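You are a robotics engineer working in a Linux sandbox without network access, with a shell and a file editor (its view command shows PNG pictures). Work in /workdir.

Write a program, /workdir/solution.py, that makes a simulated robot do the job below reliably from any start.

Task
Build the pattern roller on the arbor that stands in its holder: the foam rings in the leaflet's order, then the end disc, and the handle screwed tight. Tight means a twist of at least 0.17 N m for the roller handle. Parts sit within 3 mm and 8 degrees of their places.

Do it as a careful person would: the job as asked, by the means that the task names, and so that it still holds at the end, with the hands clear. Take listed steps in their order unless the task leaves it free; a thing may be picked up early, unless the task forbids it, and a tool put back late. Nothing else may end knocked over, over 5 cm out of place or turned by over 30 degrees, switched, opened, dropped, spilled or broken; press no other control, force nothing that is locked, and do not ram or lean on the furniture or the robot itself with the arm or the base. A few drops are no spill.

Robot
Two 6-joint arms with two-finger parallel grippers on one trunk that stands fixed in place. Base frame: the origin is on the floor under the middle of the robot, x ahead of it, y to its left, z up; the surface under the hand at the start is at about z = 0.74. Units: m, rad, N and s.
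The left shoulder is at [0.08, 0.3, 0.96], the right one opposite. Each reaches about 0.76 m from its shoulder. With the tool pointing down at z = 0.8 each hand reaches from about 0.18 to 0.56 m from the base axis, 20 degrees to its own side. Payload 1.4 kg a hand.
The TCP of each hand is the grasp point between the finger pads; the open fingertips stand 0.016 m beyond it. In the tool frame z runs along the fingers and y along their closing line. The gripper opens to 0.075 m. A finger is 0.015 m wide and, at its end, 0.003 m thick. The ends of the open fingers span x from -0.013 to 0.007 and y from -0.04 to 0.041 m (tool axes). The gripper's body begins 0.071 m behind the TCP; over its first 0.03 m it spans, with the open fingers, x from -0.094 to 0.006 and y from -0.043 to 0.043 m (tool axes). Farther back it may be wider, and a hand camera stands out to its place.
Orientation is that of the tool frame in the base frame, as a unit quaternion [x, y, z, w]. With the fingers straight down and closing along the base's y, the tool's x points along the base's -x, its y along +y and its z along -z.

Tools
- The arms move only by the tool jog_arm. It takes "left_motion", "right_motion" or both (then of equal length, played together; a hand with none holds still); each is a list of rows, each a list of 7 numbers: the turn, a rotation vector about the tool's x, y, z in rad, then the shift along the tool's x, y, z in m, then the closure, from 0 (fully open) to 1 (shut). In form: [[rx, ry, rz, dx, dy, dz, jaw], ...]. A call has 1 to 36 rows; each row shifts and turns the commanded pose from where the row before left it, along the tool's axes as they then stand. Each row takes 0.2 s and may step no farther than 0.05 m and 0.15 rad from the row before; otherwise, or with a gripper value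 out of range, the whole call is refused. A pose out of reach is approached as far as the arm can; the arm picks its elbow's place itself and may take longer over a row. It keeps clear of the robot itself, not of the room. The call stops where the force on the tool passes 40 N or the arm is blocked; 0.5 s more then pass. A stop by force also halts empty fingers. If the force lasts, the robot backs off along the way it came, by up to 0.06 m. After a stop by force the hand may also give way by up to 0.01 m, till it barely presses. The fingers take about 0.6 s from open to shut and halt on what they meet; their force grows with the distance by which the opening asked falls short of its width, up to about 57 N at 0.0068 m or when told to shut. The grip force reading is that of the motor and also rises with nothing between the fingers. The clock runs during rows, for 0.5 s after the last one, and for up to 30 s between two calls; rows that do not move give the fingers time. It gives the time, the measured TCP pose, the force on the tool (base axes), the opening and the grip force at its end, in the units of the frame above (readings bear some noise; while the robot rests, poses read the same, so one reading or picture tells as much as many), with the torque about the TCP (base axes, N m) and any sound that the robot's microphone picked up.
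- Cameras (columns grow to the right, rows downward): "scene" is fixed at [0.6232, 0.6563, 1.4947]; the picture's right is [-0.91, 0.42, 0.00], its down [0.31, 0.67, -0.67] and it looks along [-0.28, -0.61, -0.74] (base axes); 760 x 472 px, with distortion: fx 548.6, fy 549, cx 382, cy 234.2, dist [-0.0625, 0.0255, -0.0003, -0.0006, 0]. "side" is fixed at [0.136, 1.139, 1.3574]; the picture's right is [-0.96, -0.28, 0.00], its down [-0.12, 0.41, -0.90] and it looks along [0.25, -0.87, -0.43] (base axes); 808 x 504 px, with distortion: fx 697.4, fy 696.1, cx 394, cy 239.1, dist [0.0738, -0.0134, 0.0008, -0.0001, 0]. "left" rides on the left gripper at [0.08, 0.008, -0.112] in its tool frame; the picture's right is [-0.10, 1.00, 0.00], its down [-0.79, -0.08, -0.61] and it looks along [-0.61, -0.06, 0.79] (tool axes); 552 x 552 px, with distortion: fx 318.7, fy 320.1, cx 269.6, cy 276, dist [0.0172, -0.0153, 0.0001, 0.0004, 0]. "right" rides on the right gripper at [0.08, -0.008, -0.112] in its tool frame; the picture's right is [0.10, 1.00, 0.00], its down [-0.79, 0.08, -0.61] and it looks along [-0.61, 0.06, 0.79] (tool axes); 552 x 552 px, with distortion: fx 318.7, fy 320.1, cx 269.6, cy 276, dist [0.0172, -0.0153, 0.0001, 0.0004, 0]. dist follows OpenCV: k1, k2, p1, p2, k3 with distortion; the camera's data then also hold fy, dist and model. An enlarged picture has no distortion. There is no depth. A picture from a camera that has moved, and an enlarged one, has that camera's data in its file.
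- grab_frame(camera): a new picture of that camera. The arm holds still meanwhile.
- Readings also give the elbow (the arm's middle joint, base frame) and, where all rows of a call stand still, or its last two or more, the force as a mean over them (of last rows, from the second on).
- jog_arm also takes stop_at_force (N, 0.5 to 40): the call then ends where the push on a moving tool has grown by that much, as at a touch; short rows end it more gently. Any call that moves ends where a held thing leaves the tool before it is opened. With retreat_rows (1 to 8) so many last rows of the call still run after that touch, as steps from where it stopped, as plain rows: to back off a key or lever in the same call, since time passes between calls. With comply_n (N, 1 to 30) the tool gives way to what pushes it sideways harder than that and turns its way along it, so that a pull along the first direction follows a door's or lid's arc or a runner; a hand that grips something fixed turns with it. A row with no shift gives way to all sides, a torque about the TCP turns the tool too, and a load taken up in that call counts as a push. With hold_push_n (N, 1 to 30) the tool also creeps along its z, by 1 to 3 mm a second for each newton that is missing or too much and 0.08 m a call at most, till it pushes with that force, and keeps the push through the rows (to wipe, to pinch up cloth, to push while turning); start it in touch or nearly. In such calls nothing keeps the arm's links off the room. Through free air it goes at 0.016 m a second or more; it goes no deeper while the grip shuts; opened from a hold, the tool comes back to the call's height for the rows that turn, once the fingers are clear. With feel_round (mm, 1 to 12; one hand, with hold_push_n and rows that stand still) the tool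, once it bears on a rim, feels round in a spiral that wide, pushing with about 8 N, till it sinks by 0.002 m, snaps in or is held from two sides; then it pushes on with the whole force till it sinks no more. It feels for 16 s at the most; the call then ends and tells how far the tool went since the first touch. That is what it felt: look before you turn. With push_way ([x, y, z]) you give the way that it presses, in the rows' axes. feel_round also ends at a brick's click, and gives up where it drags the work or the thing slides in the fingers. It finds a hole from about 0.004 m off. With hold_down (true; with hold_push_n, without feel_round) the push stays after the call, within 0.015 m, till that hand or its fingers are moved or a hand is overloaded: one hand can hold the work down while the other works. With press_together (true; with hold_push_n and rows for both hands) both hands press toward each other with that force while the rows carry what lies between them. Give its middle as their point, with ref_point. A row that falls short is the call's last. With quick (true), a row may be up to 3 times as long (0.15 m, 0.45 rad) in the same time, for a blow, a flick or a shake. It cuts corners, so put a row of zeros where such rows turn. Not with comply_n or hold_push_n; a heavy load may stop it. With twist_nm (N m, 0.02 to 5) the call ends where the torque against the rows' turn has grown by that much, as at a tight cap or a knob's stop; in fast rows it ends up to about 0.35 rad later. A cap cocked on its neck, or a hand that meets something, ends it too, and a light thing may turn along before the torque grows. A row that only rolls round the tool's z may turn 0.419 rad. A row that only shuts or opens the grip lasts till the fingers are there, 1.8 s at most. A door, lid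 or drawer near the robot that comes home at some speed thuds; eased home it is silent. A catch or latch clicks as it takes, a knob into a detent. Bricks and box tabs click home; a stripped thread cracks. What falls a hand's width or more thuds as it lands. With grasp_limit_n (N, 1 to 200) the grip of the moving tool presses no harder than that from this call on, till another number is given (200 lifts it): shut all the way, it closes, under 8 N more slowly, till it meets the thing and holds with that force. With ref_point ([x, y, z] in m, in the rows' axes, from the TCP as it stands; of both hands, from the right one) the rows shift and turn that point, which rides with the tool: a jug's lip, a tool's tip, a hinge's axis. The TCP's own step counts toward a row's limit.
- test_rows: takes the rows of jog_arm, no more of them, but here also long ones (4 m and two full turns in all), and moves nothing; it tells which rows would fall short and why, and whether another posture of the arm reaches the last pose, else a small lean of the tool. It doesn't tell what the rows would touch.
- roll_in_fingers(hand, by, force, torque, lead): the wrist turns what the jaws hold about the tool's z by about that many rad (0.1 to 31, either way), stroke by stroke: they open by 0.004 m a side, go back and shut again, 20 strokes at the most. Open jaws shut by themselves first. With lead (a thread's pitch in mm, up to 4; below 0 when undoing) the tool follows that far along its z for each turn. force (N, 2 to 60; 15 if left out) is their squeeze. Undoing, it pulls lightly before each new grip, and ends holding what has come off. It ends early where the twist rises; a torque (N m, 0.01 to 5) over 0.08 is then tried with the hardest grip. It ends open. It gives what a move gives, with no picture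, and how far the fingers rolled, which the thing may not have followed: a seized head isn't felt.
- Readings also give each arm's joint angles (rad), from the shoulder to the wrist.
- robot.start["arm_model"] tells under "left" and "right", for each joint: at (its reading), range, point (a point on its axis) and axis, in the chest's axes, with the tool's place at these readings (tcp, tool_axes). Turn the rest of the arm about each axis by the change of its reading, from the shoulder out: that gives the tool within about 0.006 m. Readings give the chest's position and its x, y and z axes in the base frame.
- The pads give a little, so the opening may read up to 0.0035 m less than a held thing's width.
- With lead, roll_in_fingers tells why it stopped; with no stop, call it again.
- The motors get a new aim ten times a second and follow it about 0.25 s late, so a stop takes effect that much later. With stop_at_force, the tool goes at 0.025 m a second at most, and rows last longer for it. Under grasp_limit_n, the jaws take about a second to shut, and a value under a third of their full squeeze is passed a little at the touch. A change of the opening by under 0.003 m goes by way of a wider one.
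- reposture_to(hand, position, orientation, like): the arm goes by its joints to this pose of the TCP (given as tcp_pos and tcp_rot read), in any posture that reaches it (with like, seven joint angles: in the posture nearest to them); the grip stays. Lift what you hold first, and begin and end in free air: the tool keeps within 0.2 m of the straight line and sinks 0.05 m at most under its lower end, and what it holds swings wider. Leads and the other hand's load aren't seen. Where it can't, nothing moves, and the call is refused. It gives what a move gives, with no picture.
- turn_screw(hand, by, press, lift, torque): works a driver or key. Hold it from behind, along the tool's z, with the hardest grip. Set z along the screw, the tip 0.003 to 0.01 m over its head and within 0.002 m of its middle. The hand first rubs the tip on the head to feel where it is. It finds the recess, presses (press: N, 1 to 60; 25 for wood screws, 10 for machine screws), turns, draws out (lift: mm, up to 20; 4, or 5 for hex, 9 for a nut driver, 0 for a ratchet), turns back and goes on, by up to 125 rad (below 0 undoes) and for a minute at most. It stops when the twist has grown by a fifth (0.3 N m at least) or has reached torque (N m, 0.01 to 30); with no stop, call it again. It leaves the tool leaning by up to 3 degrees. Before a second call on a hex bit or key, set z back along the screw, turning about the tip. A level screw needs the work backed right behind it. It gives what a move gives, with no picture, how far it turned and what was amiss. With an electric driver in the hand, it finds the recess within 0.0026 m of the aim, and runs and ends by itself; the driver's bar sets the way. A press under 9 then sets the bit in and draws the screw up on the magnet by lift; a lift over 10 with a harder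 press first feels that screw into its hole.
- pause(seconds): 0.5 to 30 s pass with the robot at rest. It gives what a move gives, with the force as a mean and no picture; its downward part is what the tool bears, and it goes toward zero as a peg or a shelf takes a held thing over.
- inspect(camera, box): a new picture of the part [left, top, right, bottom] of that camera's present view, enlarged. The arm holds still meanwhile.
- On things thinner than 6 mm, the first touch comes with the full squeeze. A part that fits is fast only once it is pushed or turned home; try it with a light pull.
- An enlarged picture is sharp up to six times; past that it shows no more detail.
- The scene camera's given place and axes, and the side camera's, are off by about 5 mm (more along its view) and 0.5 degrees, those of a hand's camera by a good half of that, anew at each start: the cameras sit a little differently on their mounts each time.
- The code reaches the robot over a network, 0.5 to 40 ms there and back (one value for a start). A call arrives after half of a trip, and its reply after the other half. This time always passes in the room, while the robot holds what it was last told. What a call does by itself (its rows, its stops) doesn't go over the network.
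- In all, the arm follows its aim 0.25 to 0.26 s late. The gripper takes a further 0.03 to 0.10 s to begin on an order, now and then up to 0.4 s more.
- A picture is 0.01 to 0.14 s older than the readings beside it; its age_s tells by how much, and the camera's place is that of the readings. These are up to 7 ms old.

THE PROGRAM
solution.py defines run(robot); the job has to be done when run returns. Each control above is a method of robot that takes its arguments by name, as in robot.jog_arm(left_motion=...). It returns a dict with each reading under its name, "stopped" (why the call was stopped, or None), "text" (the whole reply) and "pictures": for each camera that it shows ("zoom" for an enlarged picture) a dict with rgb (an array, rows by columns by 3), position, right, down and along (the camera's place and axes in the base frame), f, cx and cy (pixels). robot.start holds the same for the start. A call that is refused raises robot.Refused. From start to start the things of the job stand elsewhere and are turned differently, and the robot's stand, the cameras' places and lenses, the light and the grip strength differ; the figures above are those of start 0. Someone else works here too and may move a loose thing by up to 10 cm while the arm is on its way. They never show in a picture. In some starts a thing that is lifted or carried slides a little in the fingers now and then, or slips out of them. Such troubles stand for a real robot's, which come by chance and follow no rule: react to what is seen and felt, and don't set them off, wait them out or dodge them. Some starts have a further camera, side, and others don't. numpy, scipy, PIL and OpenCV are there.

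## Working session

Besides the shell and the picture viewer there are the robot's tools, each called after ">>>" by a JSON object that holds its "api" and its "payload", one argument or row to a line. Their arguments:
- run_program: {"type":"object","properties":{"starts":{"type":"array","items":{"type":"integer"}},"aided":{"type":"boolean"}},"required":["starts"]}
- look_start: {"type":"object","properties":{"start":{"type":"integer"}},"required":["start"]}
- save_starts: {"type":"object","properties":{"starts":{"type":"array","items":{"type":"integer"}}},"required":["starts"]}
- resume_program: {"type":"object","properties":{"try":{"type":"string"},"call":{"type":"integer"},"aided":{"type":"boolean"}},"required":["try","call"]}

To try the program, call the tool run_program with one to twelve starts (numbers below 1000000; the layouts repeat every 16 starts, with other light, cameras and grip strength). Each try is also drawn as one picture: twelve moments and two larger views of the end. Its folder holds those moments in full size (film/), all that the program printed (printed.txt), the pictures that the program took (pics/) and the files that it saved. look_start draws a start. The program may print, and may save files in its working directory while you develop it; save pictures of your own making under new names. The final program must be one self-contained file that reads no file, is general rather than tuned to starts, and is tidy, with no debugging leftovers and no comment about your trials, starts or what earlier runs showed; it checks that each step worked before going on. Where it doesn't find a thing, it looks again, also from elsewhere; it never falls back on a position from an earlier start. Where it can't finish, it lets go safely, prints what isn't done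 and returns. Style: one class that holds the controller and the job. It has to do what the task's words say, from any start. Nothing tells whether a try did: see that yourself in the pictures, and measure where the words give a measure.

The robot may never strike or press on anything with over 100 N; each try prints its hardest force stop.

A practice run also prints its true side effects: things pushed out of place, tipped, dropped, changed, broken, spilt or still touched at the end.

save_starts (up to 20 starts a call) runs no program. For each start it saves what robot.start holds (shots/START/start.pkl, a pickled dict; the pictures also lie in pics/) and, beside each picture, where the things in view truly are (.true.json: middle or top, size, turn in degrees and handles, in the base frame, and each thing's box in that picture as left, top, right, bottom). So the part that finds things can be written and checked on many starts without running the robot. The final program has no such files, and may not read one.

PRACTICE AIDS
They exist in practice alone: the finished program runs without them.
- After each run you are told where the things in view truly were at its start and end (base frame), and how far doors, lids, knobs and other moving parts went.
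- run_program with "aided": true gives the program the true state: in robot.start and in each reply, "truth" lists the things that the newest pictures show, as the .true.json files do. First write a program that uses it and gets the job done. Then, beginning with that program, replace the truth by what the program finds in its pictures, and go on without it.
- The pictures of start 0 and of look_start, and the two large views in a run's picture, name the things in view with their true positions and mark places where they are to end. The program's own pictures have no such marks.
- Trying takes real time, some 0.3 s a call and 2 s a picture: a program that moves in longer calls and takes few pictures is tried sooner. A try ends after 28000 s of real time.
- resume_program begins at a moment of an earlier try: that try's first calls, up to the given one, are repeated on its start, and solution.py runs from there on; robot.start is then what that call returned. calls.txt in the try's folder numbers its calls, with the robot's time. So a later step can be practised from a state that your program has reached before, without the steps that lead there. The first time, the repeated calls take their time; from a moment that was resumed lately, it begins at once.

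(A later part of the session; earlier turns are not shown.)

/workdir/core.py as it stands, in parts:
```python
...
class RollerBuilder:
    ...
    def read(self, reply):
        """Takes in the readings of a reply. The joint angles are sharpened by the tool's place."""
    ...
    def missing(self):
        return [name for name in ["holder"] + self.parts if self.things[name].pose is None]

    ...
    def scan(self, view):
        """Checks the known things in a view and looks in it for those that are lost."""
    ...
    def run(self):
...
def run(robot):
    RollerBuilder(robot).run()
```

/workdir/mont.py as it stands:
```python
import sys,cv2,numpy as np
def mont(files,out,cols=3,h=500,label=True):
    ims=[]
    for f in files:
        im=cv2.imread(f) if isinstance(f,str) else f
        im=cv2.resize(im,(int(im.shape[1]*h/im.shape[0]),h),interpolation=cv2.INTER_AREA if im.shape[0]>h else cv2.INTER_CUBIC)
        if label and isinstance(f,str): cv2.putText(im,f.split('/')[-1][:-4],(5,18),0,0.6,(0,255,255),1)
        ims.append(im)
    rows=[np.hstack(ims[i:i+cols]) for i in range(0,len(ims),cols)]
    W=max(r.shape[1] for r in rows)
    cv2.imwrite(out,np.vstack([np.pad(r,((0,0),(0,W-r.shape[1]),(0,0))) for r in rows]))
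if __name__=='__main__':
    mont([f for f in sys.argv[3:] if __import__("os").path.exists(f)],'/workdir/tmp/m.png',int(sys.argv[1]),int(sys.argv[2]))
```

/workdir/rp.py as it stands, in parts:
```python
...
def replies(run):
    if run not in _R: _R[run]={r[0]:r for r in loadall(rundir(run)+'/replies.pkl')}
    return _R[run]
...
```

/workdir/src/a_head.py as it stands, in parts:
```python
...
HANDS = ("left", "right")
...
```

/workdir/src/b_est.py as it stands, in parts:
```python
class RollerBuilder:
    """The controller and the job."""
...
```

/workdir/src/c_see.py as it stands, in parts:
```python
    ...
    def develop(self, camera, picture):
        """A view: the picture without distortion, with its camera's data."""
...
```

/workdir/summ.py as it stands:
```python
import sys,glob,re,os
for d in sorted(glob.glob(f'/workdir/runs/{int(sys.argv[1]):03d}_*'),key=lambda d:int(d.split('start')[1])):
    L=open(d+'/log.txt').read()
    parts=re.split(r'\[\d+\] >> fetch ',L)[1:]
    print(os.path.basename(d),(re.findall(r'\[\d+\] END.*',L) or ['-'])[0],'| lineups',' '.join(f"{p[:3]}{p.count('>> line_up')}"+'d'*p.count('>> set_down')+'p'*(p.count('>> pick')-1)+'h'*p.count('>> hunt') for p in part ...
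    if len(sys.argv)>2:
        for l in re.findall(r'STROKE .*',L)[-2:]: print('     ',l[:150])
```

>>> {"api": "run_program", "payload": {
  "starts": [64,65,66,67,68,69,70,71,72,73,74,75]
}}

```text
start 64: the program ran to its end; ended at 827 s after 352 calls; force stops 0; side effects: none; picture: runs/019_start64/film.png
truly, at the start (base frame, m): dotted ring middle [0.431, 0.355, 0.748], turned 107.0 degrees; ribbed ring middle [0.311, -0.186, 0.748], turned -170.0 degrees; diamond pattern ring middle [0.407, 0.217, 0.748], turned -142.0 degrees; striped ring middle [0.604, -0.129, 0.748], turned 175.0 degrees; diamond pattern ring middle [0.356, 0.06, 0.748], turned -165.0 degrees; ribbed ring middle [0.332, 0.307, 0.748], turned 166.0 degrees; dotted ring middle [0.522, -0.01, 0.748], turned 173.0 degrees; end disc middle [0.371, -0.04, 0.745], turned -26.0 degrees; roller handle middle [0.484, 0.155, 0.77], turned 119.0 degrees; ball castor middle [0.4, -0.31, 0.759], turned 90.0 degrees; ball castor middle [0.4, -0.254, 0.759], turned 90.0 degrees; ball castor middle [0.46, -0.282, 0.759], turned 90.0 degrees; ball castor middle [0.4, -0.366, 0.759], turned 90.0 degrees; ball castor middle [0.46, -0.338, 0.759], turned 90.0 degrees; baren sole middle [0.45, -0.5, 0.784], turned -90.0 degrees; roller arbor middle [0.46, 0.1, 0.847], turned -90.0 degrees
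truly, at the end (base frame, m): dotted ring middle [0.46, 0.1, 0.915], turned 85.0 degrees; ribbed ring middle [0.46, 0.1, 0.899], turned -94.0 degrees; diamond pattern ring middle [0.46, 0.1, 0.851], turned 178.0 degrees; striped ring middle [0.46, 0.1, 0.867], turned 178.0 degrees; diamond pattern ring middle [0.46, 0.1, 0.883], turned 177.0 degrees; ribbed ring middle [0.46, 0.1, 0.835], turned 180.0 degrees; dotted ring middle [0.46, 0.1, 0.819], turned -180.0 degrees; end disc middle [0.459, 0.1, 0.928], turned -16.0 degrees; roller handle middle [0.46, 0.1, 0.963], turned 175.0 degrees; ball castor middle [0.4, -0.366, 0.759], turned 90.0 degrees; baren sole middle [0.45, -0.5, 0.784], turned -90.0 degrees; bed rest middle [0.455, 0.44, 0.763], turned 0.0 degrees; white spacer block middle [0.455, 0.557, 0.762], turned -90.0 degrees; red clamp block middle [0.455, 0.499, 0.751], turned -90.0 degrees; ball castor middle [0.4, -0.31, 0.759], turned 90.0 degrees; ball castor middle [0.46, -0.338, 0.759], turned 90.0 degrees
The roller is built and its handle is tight.

start 65: the program ran to its end; ended at 875 s after 372 calls; force stops 0; side effects: none; picture: runs/019_start65/film.png
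truly, at the start (base frame, m): dotted ring middle [0.374, 0.075, 0.748], turned 83.0 degrees; ribbed ring middle [0.393, -0.055, 0.748], turned -120.0 degrees; diamond pattern ring middle [0.564, 0.139, 0.748], turned -59.0 degrees; striped ring middle [0.29, 0.297, 0.748], turned -145.0 degrees; diamond pattern ring middle [0.379, 0.271, 0.748], turned -161.0 degrees; ribbed ring middle [0.482, 0.288, 0.748], turned -5.0 degrees; dotted ring middle [0.358, 0.184, 0.748], turned 13.0 degrees; end disc middle [0.479, 0.406, 0.745], turned -172.0 degrees; roller handle middle [0.532, 0.223, 0.77], turned -50.0 degrees; ball castor middle [0.4, -0.316, 0.759], turned 90.0 degrees; ball castor middle [0.4, -0.26, 0.759], turned 90.0 degrees; ball castor middle [0.46, -0.288, 0.759], turned 90.0 degrees; ball castor middle [0.46, -0.232, 0.759], turned 90.0 degrees; ball castor middle [0.4, -0.204, 0.759], turned 90.0 degrees; baren sole middle [0.45, -0.45, 0.784], turned -90.0 degrees; roller arbor middle [0.46, 0.15, 0.847], turned -90.0 degrees
truly, at the end (base frame, m): dotted ring middle [0.46, 0.15, 0.819], turned 91.0 degrees; ribbed ring middle [0.46, 0.15, 0.835], turned -89.0 degrees; diamond pattern ring middle [0.46, 0.15, 0.883], turned -92.0 degrees; striped ring middle [0.46, 0.15, 0.867], turned -90.0 degrees; diamond pattern ring middle [0.46, 0.15, 0.851], turned -179.0 degrees; ribbed ring middle [0.46, 0.15, 0.899], turned -3.0 degrees; dotted ring middle [0.46, 0.15, 0.915], turned -4.0 degrees; end disc middle [0.46, 0.15, 0.928], turned 159.0 degrees; roller handle middle [0.46, 0.15, 0.963], turned 16.0 degrees; baren sole middle [0.45, -0.45, 0.784], turned -90.0 degrees; bed rest middle [0.455, 0.49, 0.763], turned 0.0 degrees; ball castor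 middle [0.4, -0.316, 0.759], turned 90.0 degrees; red clamp block middle [0.455, 0.549, 0.751], turned -90.0 degrees; white spacer block middle [0.455, 0.607, 0.762], turned -90.0 degrees; ball castor middle [0.4, -0.26, 0.759], turned 90.0 degrees; ball castor middle [0.46, -0.288, 0.759], turned 90.0 degrees
The roller is built and its handle is tight.

start 66: the program ran to its end; ended at 863 s after 347 calls; force stops 0; side effects: none; picture: runs/019_start66/film.png
truly, at the start (base frame, m): dotted ring middle [0.6, -0.126, 0.748], turned -56.0 degrees; ribbed ring middle [0.496, -0.26, 0.748], turned 24.0 degrees; diamond pattern ring middle [0.373, 0.114, 0.748], turned -179.0 degrees; striped ring middle [0.46, -0.095, 0.748], turned -25.0 degrees; diamond pattern ring middle [0.589, -0.039, 0.748], turned -144.0 degrees; ribbed ring middle [0.393, 0.012, 0.748], turned -173.0 degrees; dotted ring middle [0.266, -0.091, 0.748], turned -81.0 degrees; end disc middle [0.342, -0.08, 0.745], turned -16.0 degrees; roller handle middle [0.494, -0.189, 0.77], turned -33.0 degrees; roller arbor middle [0.46, 0.0, 0.847], turned -90.0 degrees; ball castor middle [0.4, -0.354, 0.759], turned 90.0 degrees; ball castor middle [0.4, -0.41, 0.759], turned 90.0 degrees; ball castor middle [0.46, -0.382, 0.759], turned 90.0 degrees; bed rest middle [0.455, 0.34, 0.763], turned 0.0 degrees; ball castor middle [0.46, -0.438, 0.759], turned 90.0 degrees; ball castor middle [0.4, -0.466, 0.759], turned 90.0 degrees
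truly, at the end (base frame, m): dotted ring middle [0.46, 0.0, 0.819], turned -90.0 degrees; ribbed ring middle [0.46, 0.0, 0.835], turned 0.0 degrees; diamond pattern ring middle [0.459, 0.001, 0.851], turned -180.0 degrees; striped ring middle [0.46, 0.0, 0.867], turned -90.0 degrees; diamond pattern ring middle [0.46, 0.0, 0.883], turned -91.0 degrees; ribbed ring middle [0.46, 0.0, 0.899], turned 177.0 degrees; dotted ring middle [0.46, 0.0, 0.915], turned -4.0 degrees; end disc middle [0.459, 0.001, 0.928], turned -26.0 degrees; roller handle middle [0.46, 0.0, 0.963], turned 14.0 degrees; white spacer block middle [0.455, 0.457, 0.762], turned -90.0 degrees; black saddle block middle [0.455, 0.515, 0.752], turned -90.0 degrees; red clamp block middle [0.455, 0.399, 0.751], turned -90.0 degrees; bed rest middle [0.455, 0.34, 0.763], turned 0.0 degrees; hand wheel middle [0.553, 0.373, 0.774], turned -180.0 degrees; thumb nut middle [0.55, 0.453, 0.747], turned 90.0 degrees; thumb nut middle [0.55, 0.515, 0.747], turned 90.0 degrees
The roller is built and its handle is tight.

start 67: the program ran to its end; ended at 850 s after 358 calls; force stops 0; side effects: none; picture: runs/019_start67/film.png
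truly, at the start (base frame, m): dotted ring middle [0.363, 0.109, 0.748], turned 106.0 degrees; ribbed ring middle [0.639, -0.015, 0.748], turned -41.0 degrees; diamond pattern ring middle [0.31, 0.396, 0.748], turned -7.0 degrees; striped ring middle [0.692, 0.084, 0.748], turned -58.0 degrees; diamond pattern ring middle [0.434, 0.08, 0.748], turned -6.0 degrees; ribbed ring middle [0.568, 0.223, 0.748], turned 162.0 degrees; dotted ring middle [0.485, 0.409, 0.748], turned 156.0 degrees; end disc middle [0.684, 0.268, 0.745], turned 103.0 degrees; roller handle middle [0.527, 0.016, 0.77], turned 137.0 degrees; ball castor middle [0.45, -0.316, 0.759], turned 90.0 degrees; ball castor middle [0.45, -0.26, 0.759], turned 90.0 degrees; ball castor middle [0.45, -0.204, 0.759], turned 90.0 degrees; ball castor middle [0.51, -0.288, 0.759], turned 90.0 degrees; ball castor middle [0.51, -0.232, 0.759], turned 90.0 degrees; baren sole middle [0.5, -0.45, 0.784], turned -90.0 degrees; roller arbor middle [0.51, 0.15, 0.847], turned -90.0 degrees
truly, at the end (base frame, m): dotted ring middle [0.51, 0.15, 0.819], turned 89.0 degrees; ribbed ring middle [0.51, 0.15, 0.899], turned -4.0 degrees; diamond pattern ring middle [0.51, 0.15, 0.851], turned -91.0 degrees; striped ring middle [0.51, 0.15, 0.867], turned -92.0 degrees; diamond pattern ring middle [0.51, 0.15, 0.883], turned -3.0 degrees; ribbed ring middle [0.51, 0.15, 0.835], turned 90.0 degrees; dotted ring middle [0.51, 0.15, 0.915], turned 84.0 degrees; end disc middle [0.51, 0.15, 0.928], turned 81.0 degrees; roller handle middle [0.51, 0.15, 0.963], turned 128.0 degrees; baren sole middle [0.5, -0.45, 0.784], turned -90.0 degrees; bed rest middle [0.505, 0.49, 0.763], turned 0.0 degrees; ball castor middle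 [0.45, -0.316, 0.759], turned 90.0 degrees; red clamp block middle [0.505, 0.549, 0.751], turned -90.0 degrees; white spacer block middle [0.505, 0.607, 0.762], turned -90.0 degrees; ball castor middle [0.45, -0.26, 0.759], turned 90.0 degrees; ball castor middle [0.51, -0.288, 0.759], turned 90.0 degrees
The roller is built and its handle is tight.

start 68: the program ran to its end; ended at 1259 s after 382 calls; force stops 0; side effects: none; picture: runs/019_start68/film.png
truly, at the start (base frame, m): dotted ring middle [0.549, 0.361, 0.748], turned -112.0 degrees; ribbed ring middle [0.276, -0.171, 0.748], turned 163.0 degrees; diamond pattern ring middle [0.196, 0.212, 0.748], turned -44.0 degrees; striped ring middle [0.381, 0.048, 0.748], turned -137.0 degrees; diamond pattern ring middle [0.58, -0.177, 0.748], turned 94.0 degrees; ribbed ring middle [0.315, 0.324, 0.748], turned -39.0 degrees; dotted ring middle [0.292, 0.169, 0.748], turned -155.0 degrees; end disc middle [0.529, 0.236, 0.745], turned -48.0 degrees; roller handle middle [0.449, 0.045, 0.77], turned 20.0 degrees; ball castor middle [0.4, -0.31, 0.759], turned 90.0 degrees; ball castor middle [0.4, -0.254, 0.759], turned 90.0 degrees; ball castor middle [0.46, -0.282, 0.759], turned 90.0 degrees; ball castor middle [0.4, -0.366, 0.759], turned 90.0 degrees; ball castor middle [0.46, -0.338, 0.759], turned 90.0 degrees; baren sole middle [0.45, -0.5, 0.784], turned -90.0 degrees; roller arbor middle [0.46, 0.1, 0.847], turned -90.0 degrees
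truly, at the end (base frame, m): dotted ring middle [0.46, 0.101, 0.819], turned -180.0 degrees; ribbed ring middle [0.46, 0.1, 0.835], turned -180.0 degrees; diamond pattern ring middle [0.46, 0.1, 0.883], turned -92.0 degrees; striped ring middle [0.46, 0.1, 0.867], turned 180.0 degrees; diamond pattern ring middle [0.46, 0.101, 0.851], turned -180.0 degrees; ribbed ring middle [0.46, 0.1, 0.899], turned -3.0 degrees; dotted ring middle [0.46, 0.1, 0.915], turned -95.0 degrees; end disc middle [0.46, 0.1, 0.928], turned -75.0 degrees; roller handle middle [0.46, 0.1, 0.963], turned -41.0 degrees; ball castor middle [0.4, -0.366, 0.759], turned 90.0 degrees; bed rest middle [0.455, 0.44, 0.763], turned 0.0 degrees; baren sole middle [0.45, -0.5, 0.784], turned -90.0 degrees; red clamp block middle [0.455, 0.499, 0.751], turned -90.0 degrees; white spacer block middle [0.455, 0.557, 0.762], turned -90.0 degrees; ball castor middle [0.4, -0.31, 0.759], turned 90.0 degrees; black saddle block middle [0.455, 0.615, 0.752], turned -90.0 degrees
The roller is built and its handle is tight.

start 69: the program ran to its end; ended at 929 s after 380 calls; force stops 0; side effects: none; picture: runs/019_start69/film.png
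truly, at the start (base frame, m): dotted ring middle [0.369, -0.09, 0.748], turned 106.0 degrees; ribbed ring middle [0.533, 0.042, 0.748], turned -180.0 degrees; diamond pattern ring middle [0.471, 0.159, 0.748], turned -65.0 degrees; striped ring middle [0.574, -0.204, 0.748], turned 26.0 degrees; diamond pattern ring middle [0.241, -0.043, 0.748], turned -166.0 degrees; ribbed ring middle [0.392, 0.207, 0.748], turned 155.0 degrees; dotted ring middle [0.512, 0.268, 0.748], turned 152.0 degrees; end disc middle [0.485, -0.046, 0.745], turned 14.0 degrees; roller handle middle [0.552, -0.023, 0.77], turned -88.0 degrees; roller arbor middle [0.46, 0.05, 0.847], turned -90.0 degrees; ball castor middle [0.4, -0.304, 0.759], turned 90.0 degrees; bed rest middle [0.455, 0.39, 0.763], turned 0.0 degrees; ball castor middle [0.4, -0.36, 0.759], turned 90.0 degrees; ball castor middle [0.46, -0.332, 0.759], turned 90.0 degrees; red clamp block middle [0.455, 0.449, 0.751], turned -90.0 degrees; hand wheel middle [0.553, 0.423, 0.774], turned -180.0 degrees
truly, at the end (base frame, m): dotted ring middle [0.46, 0.05, 0.819], turned 90.0 degrees; ribbed ring middle [0.46, 0.05, 0.899], turned 176.0 degrees; diamond pattern ring middle [0.46, 0.051, 0.851], turned -1.0 degrees; striped ring middle [0.46, 0.05, 0.867], turned 88.0 degrees; diamond pattern ring middle [0.46, 0.05, 0.883], turned 87.0 degrees; ribbed ring middle [0.46, 0.051, 0.835], turned -180.0 degrees; dotted ring middle [0.46, 0.05, 0.915], turned 84.0 degrees; end disc middle [0.461, 0.05, 0.928], turned -14.0 degrees; roller handle middle [0.46, 0.05, 0.963], turned -60.0 degrees; ball castor middle [0.4, -0.416, 0.759], turned 90.0 degrees; ball castor middle [0.4, -0.36, 0.759], turned 90.0 degrees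; white spacer block middle [0.455, 0.507, 0.762], turned -90.0 degrees; baren sole middle [0.45, -0.55, 0.784], turned -90.0 degrees; red clamp block middle [0.455, 0.449, 0.751], turned -90.0 degrees; bed rest middle [0.455, 0.39, 0.763], turned 0.0 degrees; ball castor middle [0.46, -0.388, 0.759], turned 90.0 degrees
The roller is built and its handle is tight.

start 70: the program ran to its end; ended at 887 s after 347 calls; force stops 0; side effects: none; picture: runs/019_start70/film.png
truly, at the start (base frame, m): dotted ring middle [0.257, -0.229, 0.748], turned -62.0 degrees; ribbed ring middle [0.584, -0.266, 0.748], turned 152.0 degrees; diamond pattern ring middle [0.564, 0.02, 0.748], turned 30.0 degrees; striped ring middle [0.602, -0.062, 0.748], turned -137.0 degrees; diamond pattern ring middle [0.263, -0.316, 0.748], turned 137.0 degrees; ribbed ring middle [0.245, 0.07, 0.748], turned 153.0 degrees; dotted ring middle [0.425, -0.175, 0.748], turned 150.0 degrees; end disc middle [0.363, -0.283, 0.745], turned 115.0 degrees; roller handle middle [0.355, -0.039, 0.77], turned -103.0 degrees; bed rest middle [0.455, 0.29, 0.763], turned 0.0 degrees; red clamp block middle [0.455, 0.349, 0.751], turned -90.0 degrees; white spacer block middle [0.455, 0.407, 0.762], turned -90.0 degrees; ball castor middle [0.4, -0.404, 0.759], turned 90.0 degrees; roller arbor middle [0.46, -0.05, 0.847], turned -90.0 degrees; ball castor middle [0.4, -0.46, 0.759], turned 90.0 degrees; black saddle block middle [0.455, 0.465, 0.752], turned -90.0 degrees
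truly, at the end (base frame, m): dotted ring middle [0.46, -0.05, 0.915], turned -3.0 degrees; ribbed ring middle [0.46, -0.05, 0.835], turned -179.0 degrees; diamond pattern ring middle [0.46, -0.049, 0.851], turned 1.0 degrees; striped ring middle [0.46, -0.05, 0.867], turned -90.0 degrees; diamond pattern ring middle [0.46, -0.049, 0.883], turned -91.0 degrees; ribbed ring middle [0.46, -0.05, 0.899], turned -2.0 degrees; dotted ring middle [0.46, -0.049, 0.819], turned -179.0 degrees; end disc middle [0.46, -0.049, 0.928], turned 142.0 degrees; roller handle middle [0.46, -0.05, 0.963], turned -44.0 degrees; white spacer block middle [0.455, 0.407, 0.762], turned -90.0 degrees; black saddle block middle [0.455, 0.465, 0.752], turned -90.0 degrees; red clamp block middle [0.455, 0.349, 0.751], turned -90.0 degrees; bed rest middle [0.455, 0.29, 0.763], turned 0.0 degrees; thumb nut middle [0.55, 0.465, 0.747], turned 90.0 degrees; press base middle [0.53, 0.6, 0.801], turned -90.0 degrees; ball castor middle [0.4, -0.516, 0.759], turned 90.0 degrees
The roller is built and its handle is tight.

start 71: the program did not end by itself; ended at 68 s after 18 calls; force stops 0; side effects: none; picture: runs/019_start71/film.png
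truly, at the start (base frame, m): dotted ring middle [0.478, -0.126, 0.748], turned 144.0 degrees; ribbed ring middle [0.584, -0.181, 0.748], turned -24.0 degrees; diamond pattern ring middle [0.583, 0.114, 0.748], turned 171.0 degrees; striped ring middle [0.564, -0.042, 0.748], turned 157.0 degrees; diamond pattern ring middle [0.477, -0.281, 0.748], turned 18.0 degrees; ribbed ring middle [0.53, 0.217, 0.748], turned -84.0 degrees; dotted ring middle [0.371, 0.141, 0.748], turned -66.0 degrees; end disc middle [0.344, -0.054, 0.745], turned -82.0 degrees; roller handle middle [0.318, -0.113, 0.77], turned 171.0 degrees; bed rest middle [0.455, 0.29, 0.763], turned 0.0 degrees; roller arbor middle [0.46, -0.05, 0.847], turned -90.0 degrees; red clamp block middle [0.455, 0.349, 0.751], turned -90.0 degrees; white spacer block middle [0.455, 0.407, 0.762], turned -90.0 degrees; black saddle block middle [0.455, 0.465, 0.752], turned -90.0 degrees; hand wheel middle [0.553, 0.323, 0.774], turned -180.0 degrees; ball castor middle [0.4, -0.404, 0.759], turned 90.0 degrees
truly, at the end (base frame, m): dotted ring middle [0.478, -0.126, 0.748], turned 144.0 degrees; ribbed ring middle [0.584, -0.181, 0.748], turned -24.0 degrees; diamond pattern ring middle [0.583, 0.114, 0.748], turned 171.0 degrees; striped ring middle [0.564, -0.042, 0.748], turned 157.0 degrees; diamond pattern ring middle [0.477, -0.281, 0.748], turned 18.0 degrees; ribbed ring middle [0.53, 0.217, 0.748], turned -84.0 degrees; dotted ring middle [0.371, 0.141, 0.748], turned -66.0 degrees; end disc middle [0.344, -0.054, 0.745], turned -82.0 degrees; roller handle middle [0.318, -0.113, 0.77], turned 171.0 degrees; white spacer block middle [0.455, 0.407, 0.762], turned -90.0 degrees; black saddle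 block middle [0.455, 0.465, 0.752], turned -90.0 degrees; ball castor middle [0.4, -0.516, 0.759], turned 90.0 degrees; ball castor middle [0.4, -0.46, 0.759], turned 90.0 degrees; red clamp block middle [0.455, 0.349, 0.751], turned -90.0 degrees; ball castor middle [0.4, -0.404, 0.759], turned 90.0 degrees; bed rest middle [0.455, 0.29, 0.763], turned 0.0 degrees

start 72: the program ran to its end; ended at 899 s after 387 calls; force stops 0; side effects: none; picture: runs/019_start72/film.png
truly, at the start (base frame, m): dotted ring middle [0.486, 0.309, 0.748], turned 8.0 degrees; ribbed ring middle [0.496, 0.179, 0.748], turned -111.0 degrees; diamond pattern ring middle [0.376, 0.029, 0.748], turned -76.0 degrees; striped ring middle [0.621, -0.085, 0.748], turned 74.0 degrees; diamond pattern ring middle [0.342, 0.152, 0.748], turned -34.0 degrees; ribbed ring middle [0.396, 0.285, 0.748], turned 36.0 degrees; dotted ring middle [0.495, -0.106, 0.748], turned -21.0 degrees; end disc middle [0.36, -0.161, 0.745], turned 15.0 degrees; roller handle middle [0.631, 0.002, 0.77], turned -118.0 degrees; ball castor middle [0.45, -0.304, 0.759], turned 90.0 degrees; ball castor middle [0.45, -0.36, 0.759], turned 90.0 degrees; ball castor middle [0.51, -0.332, 0.759], turned 90.0 degrees; ball castor middle [0.45, -0.416, 0.759], turned 90.0 degrees; ball castor middle [0.51, -0.388, 0.759], turned 90.0 degrees; baren sole middle [0.5, -0.55, 0.784], turned -90.0 degrees; roller arbor middle [0.51, 0.05, 0.847], turned -90.0 degrees
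truly, at the end (base frame, m): dotted ring middle [0.51, 0.05, 0.915], turned -96.0 degrees; ribbed ring middle [0.51, 0.05, 0.899], turned -94.0 degrees; diamond pattern ring middle [0.51, 0.05, 0.851], turned -92.0 degrees; striped ring middle [0.51, 0.05, 0.867], turned 87.0 degrees; diamond pattern ring middle [0.51, 0.05, 0.883], turned -3.0 degrees; ribbed ring middle [0.51, 0.049, 0.835], turned -1.0 degrees; dotted ring middle [0.51, 0.049, 0.819], turned -1.0 degrees; end disc middle [0.511, 0.05, 0.928], turned 41.0 degrees; roller handle middle [0.51, 0.05, 0.963], turned -129.0 degrees; ball castor middle [0.45, -0.416, 0.759], turned 90.0 degrees; ball castor middle [0.45, -0.36, 0.759], turned 90.0 degrees; white spacer block middle [0.505, 0.507, 0.762], turned -90.0 degrees; baren sole middle [0.5, -0.55, 0.784], turned -90.0 degrees; red clamp block middle [0.505, 0.449, 0.751], turned -90.0 degrees; ball castor middle [0.45, -0.304, 0.759], turned 90.0 degrees; bed rest middle [0.505, 0.39, 0.763], turned 0.0 degrees
The roller is built and its handle is tight.

start 73: the program ran to its end; ended at 962 s after 375 calls; force stops 0; side effects: none; picture: runs/019_start73/film.png
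truly, at the start (base frame, m): dotted ring middle [0.539, 0.149, 0.748], turned 5.0 degrees; ribbed ring middle [0.599, 0.068, 0.748], turned 12.0 degrees; diamond pattern ring middle [0.59, 0.245, 0.748], turned -106.0 degrees; striped ring middle [0.584, -0.024, 0.748], turned 41.0 degrees; diamond pattern ring middle [0.485, -0.193, 0.748], turned -83.0 degrees; ribbed ring middle [0.368, 0.267, 0.748], turned 106.0 degrees; dotted ring middle [0.444, -0.027, 0.748], turned -13.0 degrees; end disc middle [0.706, -0.145, 0.745], turned -54.0 degrees; roller handle middle [0.401, -0.145, 0.77], turned 119.0 degrees; ball castor middle [0.45, -0.416, 0.759], turned 90.0 degrees; ball castor middle [0.45, -0.36, 0.759], turned 90.0 degrees; ball castor middle [0.45, -0.304, 0.759], turned 90.0 degrees; white spacer block middle [0.505, 0.507, 0.762], turned -90.0 degrees; baren sole middle [0.5, -0.55, 0.784], turned -90.0 degrees; ball castor middle [0.51, -0.388, 0.759], turned 90.0 degrees; bed rest middle [0.505, 0.39, 0.763], turned 0.0 degrees
truly, at the end (base frame, m): dotted ring middle [0.51, 0.05, 0.915], turned 84.0 degrees; ribbed ring middle [0.51, 0.05, 0.899], turned -4.0 degrees; diamond pattern ring middle [0.51, 0.05, 0.851], turned -92.0 degrees; striped ring middle [0.51, 0.05, 0.867], turned -2.0 degrees; diamond pattern ring middle [0.509, 0.05, 0.883], turned -3.0 degrees; ribbed ring middle [0.51, 0.05, 0.835], turned 89.0 degrees; dotted ring middle [0.51, 0.05, 0.819], turned -91.0 degrees; end disc middle [0.51, 0.05, 0.928], turned -40.0 degrees; roller handle middle [0.51, 0.05, 0.963], turned 107.0 degrees; ball castor middle [0.45, -0.416, 0.759], turned 90.0 degrees; ball castor middle [0.45, -0.36, 0.759], turned 90.0 degrees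; baren sole middle [0.5, -0.55, 0.784], turned -90.0 degrees; ball castor middle [0.45, -0.304, 0.759], turned 90.0 degrees; ball castor middle [0.51, -0.388, 0.759], turned 90.0 degrees; ball castor middle [0.51, -0.332, 0.759], turned 90.0 degrees
The roller is built and its handle is tight.

start 74: the program ran to its end; ended at 787 s after 330 calls; force stops 0; side effects: none; picture: runs/019_start74/film.png
truly, at the start (base frame, m): dotted ring middle [0.53, 0.284, 0.748], turned 120.0 degrees; ribbed ring middle [0.45, 0.231, 0.748], turned 70.0 degrees; diamond pattern ring middle [0.619, 0.195, 0.748], turned 163.0 degrees; striped ring middle [0.637, -0.126, 0.748], turned 84.0 degrees; diamond pattern ring middle [0.364, 0.05, 0.748], turned 165.0 degrees; ribbed ring middle [0.266, 0.189, 0.748], turned 89.0 degrees; dotted ring middle [0.609, 0.076, 0.748], turned 20.0 degrees; end disc middle [0.291, 0.061, 0.745], turned 50.0 degrees; roller handle middle [0.409, -0.049, 0.77], turned -95.0 degrees; ball castor middle [0.4, -0.31, 0.759], turned 90.0 degrees; ball castor middle [0.4, -0.254, 0.759], turned 90.0 degrees; ball castor middle [0.4, -0.366, 0.759], turned 90.0 degrees; ball castor middle [0.46, -0.282, 0.759], turned 90.0 degrees; ball castor middle [0.46, -0.338, 0.759], turned 90.0 degrees; baren sole middle [0.45, -0.5, 0.784], turned -90.0 degrees; roller arbor middle [0.46, 0.1, 0.847], turned -90.0 degrees
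truly, at the end (base frame, m): dotted ring middle [0.46, 0.101, 0.819], turned 90.0 degrees; ribbed ring middle [0.46, 0.1, 0.835], turned 91.0 degrees; diamond pattern ring middle [0.46, 0.1, 0.851], turned -179.0 degrees; striped ring middle [0.46, 0.101, 0.867], turned 90.0 degrees; diamond pattern ring middle [0.46, 0.1, 0.883], turned 179.0 degrees; ribbed ring middle [0.46, 0.1, 0.899], turned 178.0 degrees; dotted ring middle [0.46, 0.1, 0.915], turned -3.0 degrees; end disc middle [0.46, 0.101, 0.928], turned 75.0 degrees; roller handle middle [0.46, 0.1, 0.963], turned -44.0 degrees; ball castor middle [0.4, -0.366, 0.759], turned 90.0 degrees; baren sole middle [0.45, -0.5, 0.784], turned -90.0 degrees; ball castor middle [0.4, -0.31, 0.759], turned 90.0 degrees; ball castor middle [0.46, -0.338, 0.759], turned 90.0 degrees; ball castor middle [0.4, -0.254, 0.759], turned 90.0 degrees; ball castor middle [0.46, -0.282, 0.759], turned 90.0 degrees; white spacer block middle [0.455, 0.557, 0.762], turned -90.0 degrees
The roller is built and its handle is tight.

start 75: the program ran to its end; ended at 854 s after 369 calls; force stops 0; side effects: none; picture: runs/019_start75/film.png
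truly, at the start (base frame, m): dotted ring middle [0.482, 0.044, 0.748], turned -137.0 degrees; ribbed ring middle [0.39, 0.169, 0.748], turned -156.0 degrees; diamond pattern ring middle [0.498, 0.295, 0.748], turned -129.0 degrees; striped ring middle [0.598, -0.051, 0.748], turned 125.0 degrees; diamond pattern ring middle [0.586, 0.293, 0.748], turned 121.0 degrees; ribbed ring middle [0.54, 0.415, 0.748], turned 167.0 degrees; dotted ring middle [0.385, 0.403, 0.748], turned 105.0 degrees; end disc middle [0.385, 0.015, 0.745], turned -64.0 degrees; roller handle middle [0.569, 0.071, 0.77], turned -18.0 degrees; ball castor middle [0.45, -0.316, 0.759], turned 90.0 degrees; ball castor middle [0.45, -0.26, 0.759], turned 90.0 degrees; ball castor middle [0.45, -0.204, 0.759], turned 90.0 degrees; ball castor middle [0.51, -0.288, 0.759], turned 90.0 degrees; ball castor middle [0.51, -0.232, 0.759], turned 90.0 degrees; baren sole middle [0.5, -0.45, 0.784], turned -90.0 degrees; roller arbor middle [0.51, 0.15, 0.847], turned -90.0 degrees
truly, at the end (base frame, m): dotted ring middle [0.51, 0.15, 0.915], turned -96.0 degrees; ribbed ring middle [0.51, 0.15, 0.835], turned 178.0 degrees; diamond pattern ring middle [0.51, 0.15, 0.883], turned 176.0 degrees; striped ring middle [0.51, 0.15, 0.867], turned 87.0 degrees; diamond pattern ring middle [0.51, 0.15, 0.851], turned 87.0 degrees; ribbed ring middle [0.51, 0.15, 0.899], turned 86.0 degrees; dotted ring middle [0.51, 0.15, 0.819], turned 89.0 degrees; end disc middle [0.51, 0.15, 0.928], turned -47.0 degrees; roller handle middle [0.51, 0.15, 0.963], turned -57.0 degrees; baren sole middle [0.5, -0.45, 0.784], turned -90.0 degrees; bed rest middle [0.505, 0.49, 0.763], turned 0.0 degrees; ball castor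 middle [0.45, -0.316, 0.759], turned 90.0 degrees; red clamp block middle [0.505, 0.549, 0.751], turned -90.0 degrees; white spacer block middle [0.505, 0.607, 0.762], turned -90.0 degrees; ball castor middle [0.45, -0.26, 0.759], turned 90.0 degrees; ball castor middle [0.51, -0.288, 0.759], turned 90.0 degrees
The roller is built and its handle is tight.
```

```bash
cd /workdir; python3 summ.py 19 1; tail -30 runs/019_start71/log.txt | cut -c1-200; cat runs/019_start71/printed.txt | tail; tail -5 runs/019_start71/calls.txt; ./ol 19 68
```

```text
019_start64 [352] END 947 MB t=827.2 real=1429 cpu=164 | lineups dot1 rib1 dia1 str1 dia1 rib1 dot1 dis1 han1
      STROKE 22 -> 19 0.36 [-1.9, 0.3, 0.8] 0.0235
      STROKE 19 -> 23 -0.03 [-0.1, 0.8, 0.2] 0.0235
019_start65 [372] END 948 MB t=875.2 real=1518 cpu=220 | lineups dot1 rib1 dia1 str1 dia1 rib1 dot1 dis1ph han1
      STROKE -77 -> -79 0.28 [-2.0, 0.0, 0.0] 0.0235
      STROKE -79 -> -75 -0.02 [5.4, -1.4, 2.3] 0.0235
019_start66 [347] END 931 MB t=863.1 real=1460 cpu=192 | lineups dot1 rib1 dia1 str1 dia1 rib1 dot1 dis1 han1
      STROKE -19 -> -22 0.34 [-1.2, -2.9, 0.1] 0.0234
      STROKE -22 -> -18 -0.01 [3.1, 4.6, 2.3] 0.0234
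019_start67 [358] END 954 MB t=850.0 real=1470 cpu=181 | lineups dot1 rib1 dia1 str1 dia1 rib1 dot1 dis1 han1
      STROKE 35 -> 32 0.37 [-1.0, -0.3, 0.2] 0.0234
      STROKE 32 -> 36 -0.01 [3.1, -2.7, 1.7] 0.0234
019_start68 [382] END 949 MB t=1259.0 real=1762 cpu=237 | lineups dot1 rib1 dia1 str1 dia1dp rib2 dot1 dis1 han1
      STROKE -73 -> -76 0.27 [-0.2, -0.2, 0.0] 0.0232
      STROKE -76 -> -71 -0.01 [-3.5, 1.4, -0.3] 0.0232
019_start69 [380] END 935 MB t=928.9 real=1635 cpu=258 | lineups dot1 rib1 dia1 str1 dia1 rib1 dot1 dis1 han1
      STROKE -92 -> -95 0.33 [-4.7, 1.2, 0.8] 0.0232
      STROKE -95 -> -91 -0.01 [-1.7, 0.9, -0.8] 0.0232
019_start70 [347] END 926 MB t=886.9 real=1508 cpu=211 | lineups dot1 rib1 dia1 str1 dia1 rib1 dot1 dis1 han1
      STROKE -16 -> -19 0.29 [-1.1, -3.4, -0.3] 0.0234
      STROKE -19 -> -14 -0.05 [2.9, 2.5, 2.2] 0.0234
019_start71 - | lineups 
019_start72 [387] END 985 MB t=899.4 real=1474 cpu=168 | lineups dot1 rib1 dia1 str1 dia1p rib2 dot1 dis1 han1dp
      STROKE 19 -> 16 0.41 [-0.5, -0.5, 0.2] 0.0234
      STROKE 16 -> 20 -0.01 [2.8, -3.4, 0.9] 0.0234
019_start73 [375] END 954 MB t=961.9 real=1986 cpu=475 | lineups dot1 rib1 dia1 str1 dia1 rib1 dot1 dis1 han1
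      STROKE 15 -> 12 0.33 [-2.3, 2.4, 0.3] 0.0234
      STROKE 12 -> 16 0.01 [4.5, -5.0, 2.3] 0.0234
019_start74 [330] END 944 MB t=787.3 real=1432 cpu=177 | lineups dot1 rib1 dia1 str1 dia1 rib1 dot1 dis1 han1
      STROKE -76 -> -79 0.32 [2.3, -0.6, 1.7] 0.0235
      STROKE -79 -> -75 -0.05 [3.3, -0.5, 2.7] 0.0235
019_start75 [369] END 978 MB t=853.7 real=1423 cpu=165 | lineups dot1 rib1 dia1 str1 dia1p rib1 dot1 dis1 han1dp
      STROKE 31 -> 28 0.3 [3.9, -2.5, 2.2] 0.0233
      STROKE 28 -> 32 -0.02 [-0.9, 0.2, -0.3] 0.0233
[12]    obs right arbor: True m0.71 c1.00 o0.1 s0.91
[12] >> vantage right 0.33 -0.6 0.8 t=51.5 real=152 cpu=25
[13]    travel right 1 err [-1.7  4.0  4.7  1.0 -6.1  2.0] [-1.1 -0.6 -3.1] mv 
[14]    obs right right fingers: True m0.92 c1.00 o0.2 s1.00
[14]    obs right holder: True m0.75 c0.22 o2.7 s0.80
[14]    obs right diamond ring 1: True m0.91 c1.00 o0.5 s1.00
[14]    obs right diamond ring 2: True m0.89 c1.00 o0.2 s1.00
[14]    obs right dotted ring 1: True m0.90 c1.00 o0.2 s1.00
[14]    obs right dotted ring 2: True m0.93 c1.00 o0.3 s0.84
[14]    obs right ribbed ring 1: True m0.78 c1.00 o0.1 s0.69
[14]    obs right ribbed ring 2: True m0.83 c1.00 o0.0 s0.69
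[14]    obs right striped ring 1: True m0.65 c1.00 o0.3 s0.38
[14]    obs right disc: True m0.84 c1.00 o0.0 s0.11
[14]    obs right arbor: True m0.68 c1.00 o0.3 s0.94
[14] >> vantage right 0.33 0.6 0.65 t=55.7 real=158 cpu=26
[15]    travel right 1 err [ 0.8  0.5 -4.7  2.6  7.3 -2.3] [ 1.0 -0.7  0.8] mv 
[16]    obs right right fingers: True m0.82 c1.00 o0.3 s1.00
[16]    obs right holder: True m0.72 c0.72 o1.1 s0.79
[16]    obs right diamond ring 2: True m0.86 c1.00 o0.6 s1.00
[16]    obs right dotted ring 1: True m0.89 c1.00 o0.1 s0.91
[16]    obs right dotted ring 2: True m0.87 c1.00 o0.3 s1.00
[16]    obs right ribbed ring 1: True m0.84 c1.00 o0.4 s0.69
[16]    obs right ribbed ring 2: True m0.80 c1.00 o0.2 s0.39
[16]    obs right striped ring 1: True m0.61 c1.00 o0.2 s0.77
[16]    obs right disc: True m0.80 c1.00 o0.2 s1.00
[16]    obs right handle: True m0.78 c1.00 o2.1 s0.66
[16]    obs right arbor: True m0.73 c1.00 o0.6 s0.92
[16] >> park left t=61.3 real=165 cpu=27
[16] >> park right t=61.3 real=165 cpu=27
[17]    travel right 1 err [ 5.9 -2.3 -0.1 -2.9 -0.9  0.1] [1.8 0.3 0.8] mv 
14 55.8 s grab_frame
15 61.3 s jog_arm
16 61.3 s grab_frame
17 68.4 s jog_arm
18 68.4 s grab_frame
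[0] >> hunt ['holder']
[17] >> hunt ['diamond ring 1', 'diamond ring 2', 'dotted ring 1', 'dotted ring 2', 'ribbed ring 1', 'ribbed ring 2', 'striped rin
[17] >> fetch dotted
[17] >> pick cost=0.04 dotted ring 2 left [0.56, 0.44, 0.0] direct=True
[40] >> fetch ribbed
[40] >> pick cost=0.04 ribbed ring 2 left [-1.05, 0.35, 0.0] direct=True
[69] >> fetch diamond
[69] >> pick cost=0.64 diamond ring 1 right [-0.73, 0.66, 0.0] direct=True
[100] >> fetch striped
[100] >> pick cost=0.13 striped ring 1 left [0.21, 0.52, 0.0] direct=True
[112] SLID striped ring 1 [ 0.8 -1.7 -0.6] [ 0.7 -0.1 2.9]
[133] >> fetch diamond
[133] >> pick cost=2.99 diamond ring 2 left [0.13, -0.21, 0.0] direct=False
[141] >> set_down left
[148] >> pick cost=0.01 diamond ring 2 left [0.23, 0.44, 0.0] direct=True
[158] SLID diamond ring 2 [-0.1 1.8 -0.3] [1.6 0.0 2.4]
[175] >> fetch ribbed
[175] >> pick cost=0.15 ribbed ring 1 left [-0.78, 0.44, 0.0] direct=True
[210] >> fetch dotted
[210] >> pick cost=0.11 dotted ring 1 left [-1.21, 0.44, 0.0] direct=True
[233] >> fetch disc
[233] >> pick cost=0.0 disc left [-0.14, 0.44, 0.0] direct=True
[264] >> fetch handle
[264] >> pick cost=2.3 handle left [0.87, 0.77, 0.0] direct=True
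[274] >> start_thread left
[294] >> screw
[378] >> free_hands
```

```bash
cd /workdir && python3 summ.py 16; free -m; ulimit -a | grep -i mem; cat /sys/fs/cgroup/memory.max 2>/dev/null; cat /sys/fs/cgroup/memory.events 2>/dev/null; grep -E '>> (fetch|hunt|screw)' runs/019_start68/log.txt | sed -E 's/\[.diam.*\]//' ; grep -E '>> (fetch|hunt|screw)' runs/019_start73/log.txt| sed -E 's/\[.diam.*\]//'; cat t_leaf.py; dmesg 2>/dev/null | tail -5
```

```text
016_start0 [355] END 206 MB t=765.6 real=1124 cpu=104 | lineups dot1 rib1 dia1 str1 dia1 rib1 dot1 dis1 han1
016_start20 [172] END 218 MB t=334.3 real=674 cpu=129 | lineups dot1 rib2 dia1 str1 dia0h dia0h dia0h dia0h dia0h
               total        used        free      shared  buff/cache   available
Mem:            3984         366        2967          13         889        3617
Swap:              0           0           0
max locked memory           (kbytes, -l) 8192
max memory size             (kbytes, -m) unlimited
virtual memory              (kbytes, -v) unlimited
[0] >> hunt ['holder'] t=0.0 real=280 cpu=50
[17] >> hunt  t=83.1 real=377 cpu=63
[17] >> fetch dotted t=83.1 real=377 cpu=63
[40] >> fetch ribbed t=194.5 real=502 cpu=80
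[69] >> fetch diamond t=313.7 real=664 cpu=96
[100] >> fetch striped t=442.6 real=843 cpu=116
[133] >> fetch diamond t=593.1 real=1037 cpu=141
[175] >> fetch ribbed t=711.5 real=1165 cpu=158
[210] >> fetch dotted t=805.4 real=1285 cpu=191
[233] >> fetch disc t=852.2 real=1334 cpu=199
[264] >> fetch handle t=905.3 real=1391 cpu=206
[294] >> screw t=986.6 real=1489 cpu=232
[0] >> hunt ['holder'] t=0.0 real=899 cpu=271
[19] >> hunt  t=116.5 real=1059 cpu=311
[22] >> fetch dotted t=116.5 real=1069 cpu=314
[46] >> fetch ribbed t=168.1 real=1128 cpu=321
[74] >> fetch diamond t=221.0 real=1195 cpu=333
[98] >> fetch striped t=266.5 real=1244 cpu=343
[123] >> fetch diamond t=335.5 real=1326 cpu=369
[148] >> fetch ribbed t=387.2 real=1382 cpu=382
[179] >> fetch dotted t=459.9 real=1453 cpu=401
[204] >> fetch disc t=505.7 real=1497 cpu=409
[241] >> fetch handle t=579.5 real=1573 cpu=432
[268] >> screw t=661.9 real=1674 cpu=470
from t_leaf0 import *
import time
for k in map(int,sys.argv[1:]):
    st=pickle.load(open(f'shots/{k}/start.pkl','rb')); b=RollerBuilder(Record(start=st)); b.read(st)
    t=[t for f in glob.glob(f'shots/{k%16}/pics/*.true.json') for t in json.load(open(f))['things'] if t['name']=='roller arbor'][0]
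    b.assume('holder',None,upright([*t['centre'][:2],TABLE],0))
    for c in b.fixed_cameras:
        b.order=[]; t0=time.time(); b.read_leaflet(b.develop(c,st['pictures'][c])); e=''
        if b.order and k%16 in TR:
            x,y,yaw=TR[k%16]; e=six(difference(inv(upright([x,y,TABLE],np.radians(yaw)))@b.pose('leaflet'),frame([0,-.0965,0],turn([LEAFLET_LEAN,0,0]))))
        print(k,c,''.join(o[:2] for o in b.order[:7]),b.dbg[0],'%.2f'%b.dbg[1],*[np.round(h).astype(int) for h in b.dbg[2:]],e,'%.1fs'%(time.time()-t0))
```

```bash
cd /workdir && ./lg 19 73 0 0 | head -70; ./lg 19 73 17 22 | grep -v 'obs.*True' | head -40; cat t_leaf0.py; cat > t_first.py <<'E'
from rp import *
import time,cProfile,pstats
st=replies((19,int(sys.argv[1])))[0][3]
b=RollerBuilder(Record(start=st)); b.read(st)
def f():
    for c in b.fixed_cameras+list(HANDS):
        t=time.process_time(); b.scan(b.develop(c,st['pictures'][c])); print(c,time.process_time()-t,b.missing())
cProfile.run('f()','tmp/prof'); pstats.Stats('tmp/prof').sort_stats('cumtime').print_stats(14)
E
python3 t_first.py 73 | cut -c1-160
```

```text
[0] >> survey
[0] search scene holder False 
[0] search side holder False 
[0] search left holder False 
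[0] search right holder False 
[0] >> hunt ['holder']
[0] >> park left
[17] >> park left
[17] >> park right
[18] travel right 1 err [-0.2 -2.4 -0.4 -3.0 -0.9 2.0] [ 0.7 -0.3 0.8] mv 
[19] >> hunt ['diamond ring 1', 'diamond ring 2', 'dotted ring 1', 'dotted ring 2', 'ribbed ring 1', 'ribbed ring 2', 'striped ring 1', 'disc', 'handl
[19] >> park left
[19] >> park right
[20] search scene disc False 
[21] search scene disc False 
[22] search scene disc True [ 703.6 -146.7 740.0]
[22] >> fetch dotted
[22] >> pick cost=0.27 name=dotted ring 1 hand=left grasp=[0.42, 0.52, 0.0] direct=True
[22] >> park right
from rp import *
from mont import mont
TR={0:(.781,.033,-95),1:(.735,.207,-86),2:(.785,-.089,-82),3:(.852,.153,-87),4:(.758,.171,-76),5:(.797,.098,-87),6:(.792,-.049,-85),7:(.795,.015,-86),8:(.785,.092,-91),10:(.789,.024,-90),11:(.801,.211,-90),13:(.871,-.03,-94),14:(.668,-.608,-133),15:(.794,.23,-95)}
def rect(b,v,k,lean,px=1400):
    x,y,yaw=TR[k]; P=upright([x,y,TABLE],np.radians(yaw))@frame([0,-.0965,0.002],turn([lean,0,0]))
    u,w=np.meshgrid(np.arange(-.25,.25,1/px),np.arange(.35,-.03,-1/px))
    pts=np.stack([u,w,0*u],-1).reshape(-1,3)
    pix=b.project(v,carry(inv(b.eye(v.camera))@P,pts)).reshape(u.shape+(2,)).astype(np.float32)
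    im=cv2.remap(v.rgb[...,::-1],pix,None,cv2.INTER_CUBIC); im=np.clip(im*(190/np.percentile(im[200:400,200:500],80)),0,255).astype(np.uint8)
    for a in (-.21,0,.21):
        for c in (0,.1,.2,.3): cv2.circle(im,(int((a+.25)*px),int((.35-c)*px)),2,(0,0,255),-1)
    return im
if __name__=='__main__':
    ims=[]
    for k in (3,5,10,11):
        st=pickle.load(open(f'shots/{k}/start.pkl','rb')); b=RollerBuilder(Record(start=st)); b.read(st)
        ims.append(rect(b,b.develop('scene',st['pictures']['scene']),k,np.radians(float(sys.argv[1]))))
    mont(ims,'tmp/m.png',2,532)
scene 17.185313008999998 ['holder', 'diamond ring 1', 'diamond ring 2', 'dotted ring 1', 'dotted ring 2', 'ribbed ring 1', 'ribbed ring 2', 'striped ring 1', 'd
side 31.985635739000003 ['holder', 'diamond ring 1', 'diamond ring 2', 'dotted ring 1', 'dotted ring 2', 'ribbed ring 1', 'ribbed ring 2', 'striped ring 1', 'di
left 170.03548356 ['holder', 'diamond ring 1', 'diamond ring 2', 'dotted ring 1', 'dotted ring 2', 'ribbed ring 1', 'ribbed ring 2', 'striped ring 1', 'disc', '
right 176.509118623 ['holder', 'diamond ring 1', 'diamond ring 2', 'dotted ring 1', 'dotted ring 2', 'ribbed ring 1', 'ribbed ring 2', 'striped ring 1', 'disc',
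Wed Dec 23 09:12:39 2026    tmp/prof

         8032624 function calls (8032084 primitive calls) in 209.178 seconds

   Ordered by: cumulative time
   List reduced from 253 to 14 due to restriction <14>

   ncalls  tottime  percall  cumtime  percall filename:lineno(function)
        1    0.000    0.000  209.178  209.178 {built-in method builtins.exec}
        1    0.000    0.000  209.178  209.178 <string>:1(<module>)
        1    0.005    0.005  209.178  209.178 /workdir/t_first.py:5(f)
        4    0.000    0.000  209.133   52.283 /workdir/core.py:1038(scan)
        4    0.001    0.000  209.133   52.283 /workdir/core.py:704(search)
        4    0.002    0.001  208.960   52.240 /workdir/core.py:684(match)
      180    0.026    0.000  208.951    1.161 /workdir/core.py:597(fit)
      170  103.789    0.611  193.574    1.139 /workdir/core.py:539(guesses)
    10539    3.421    0.000   47.002    0.004 /workdir/core.py:504(outline)
    56128    0.098    0.000   46.022    0.001 {method 'clip' of 'numpy.ndarray' objects}
    19077    8.058    0.000   42.734    0.002 /workdir/core.py:486(hidden)
```

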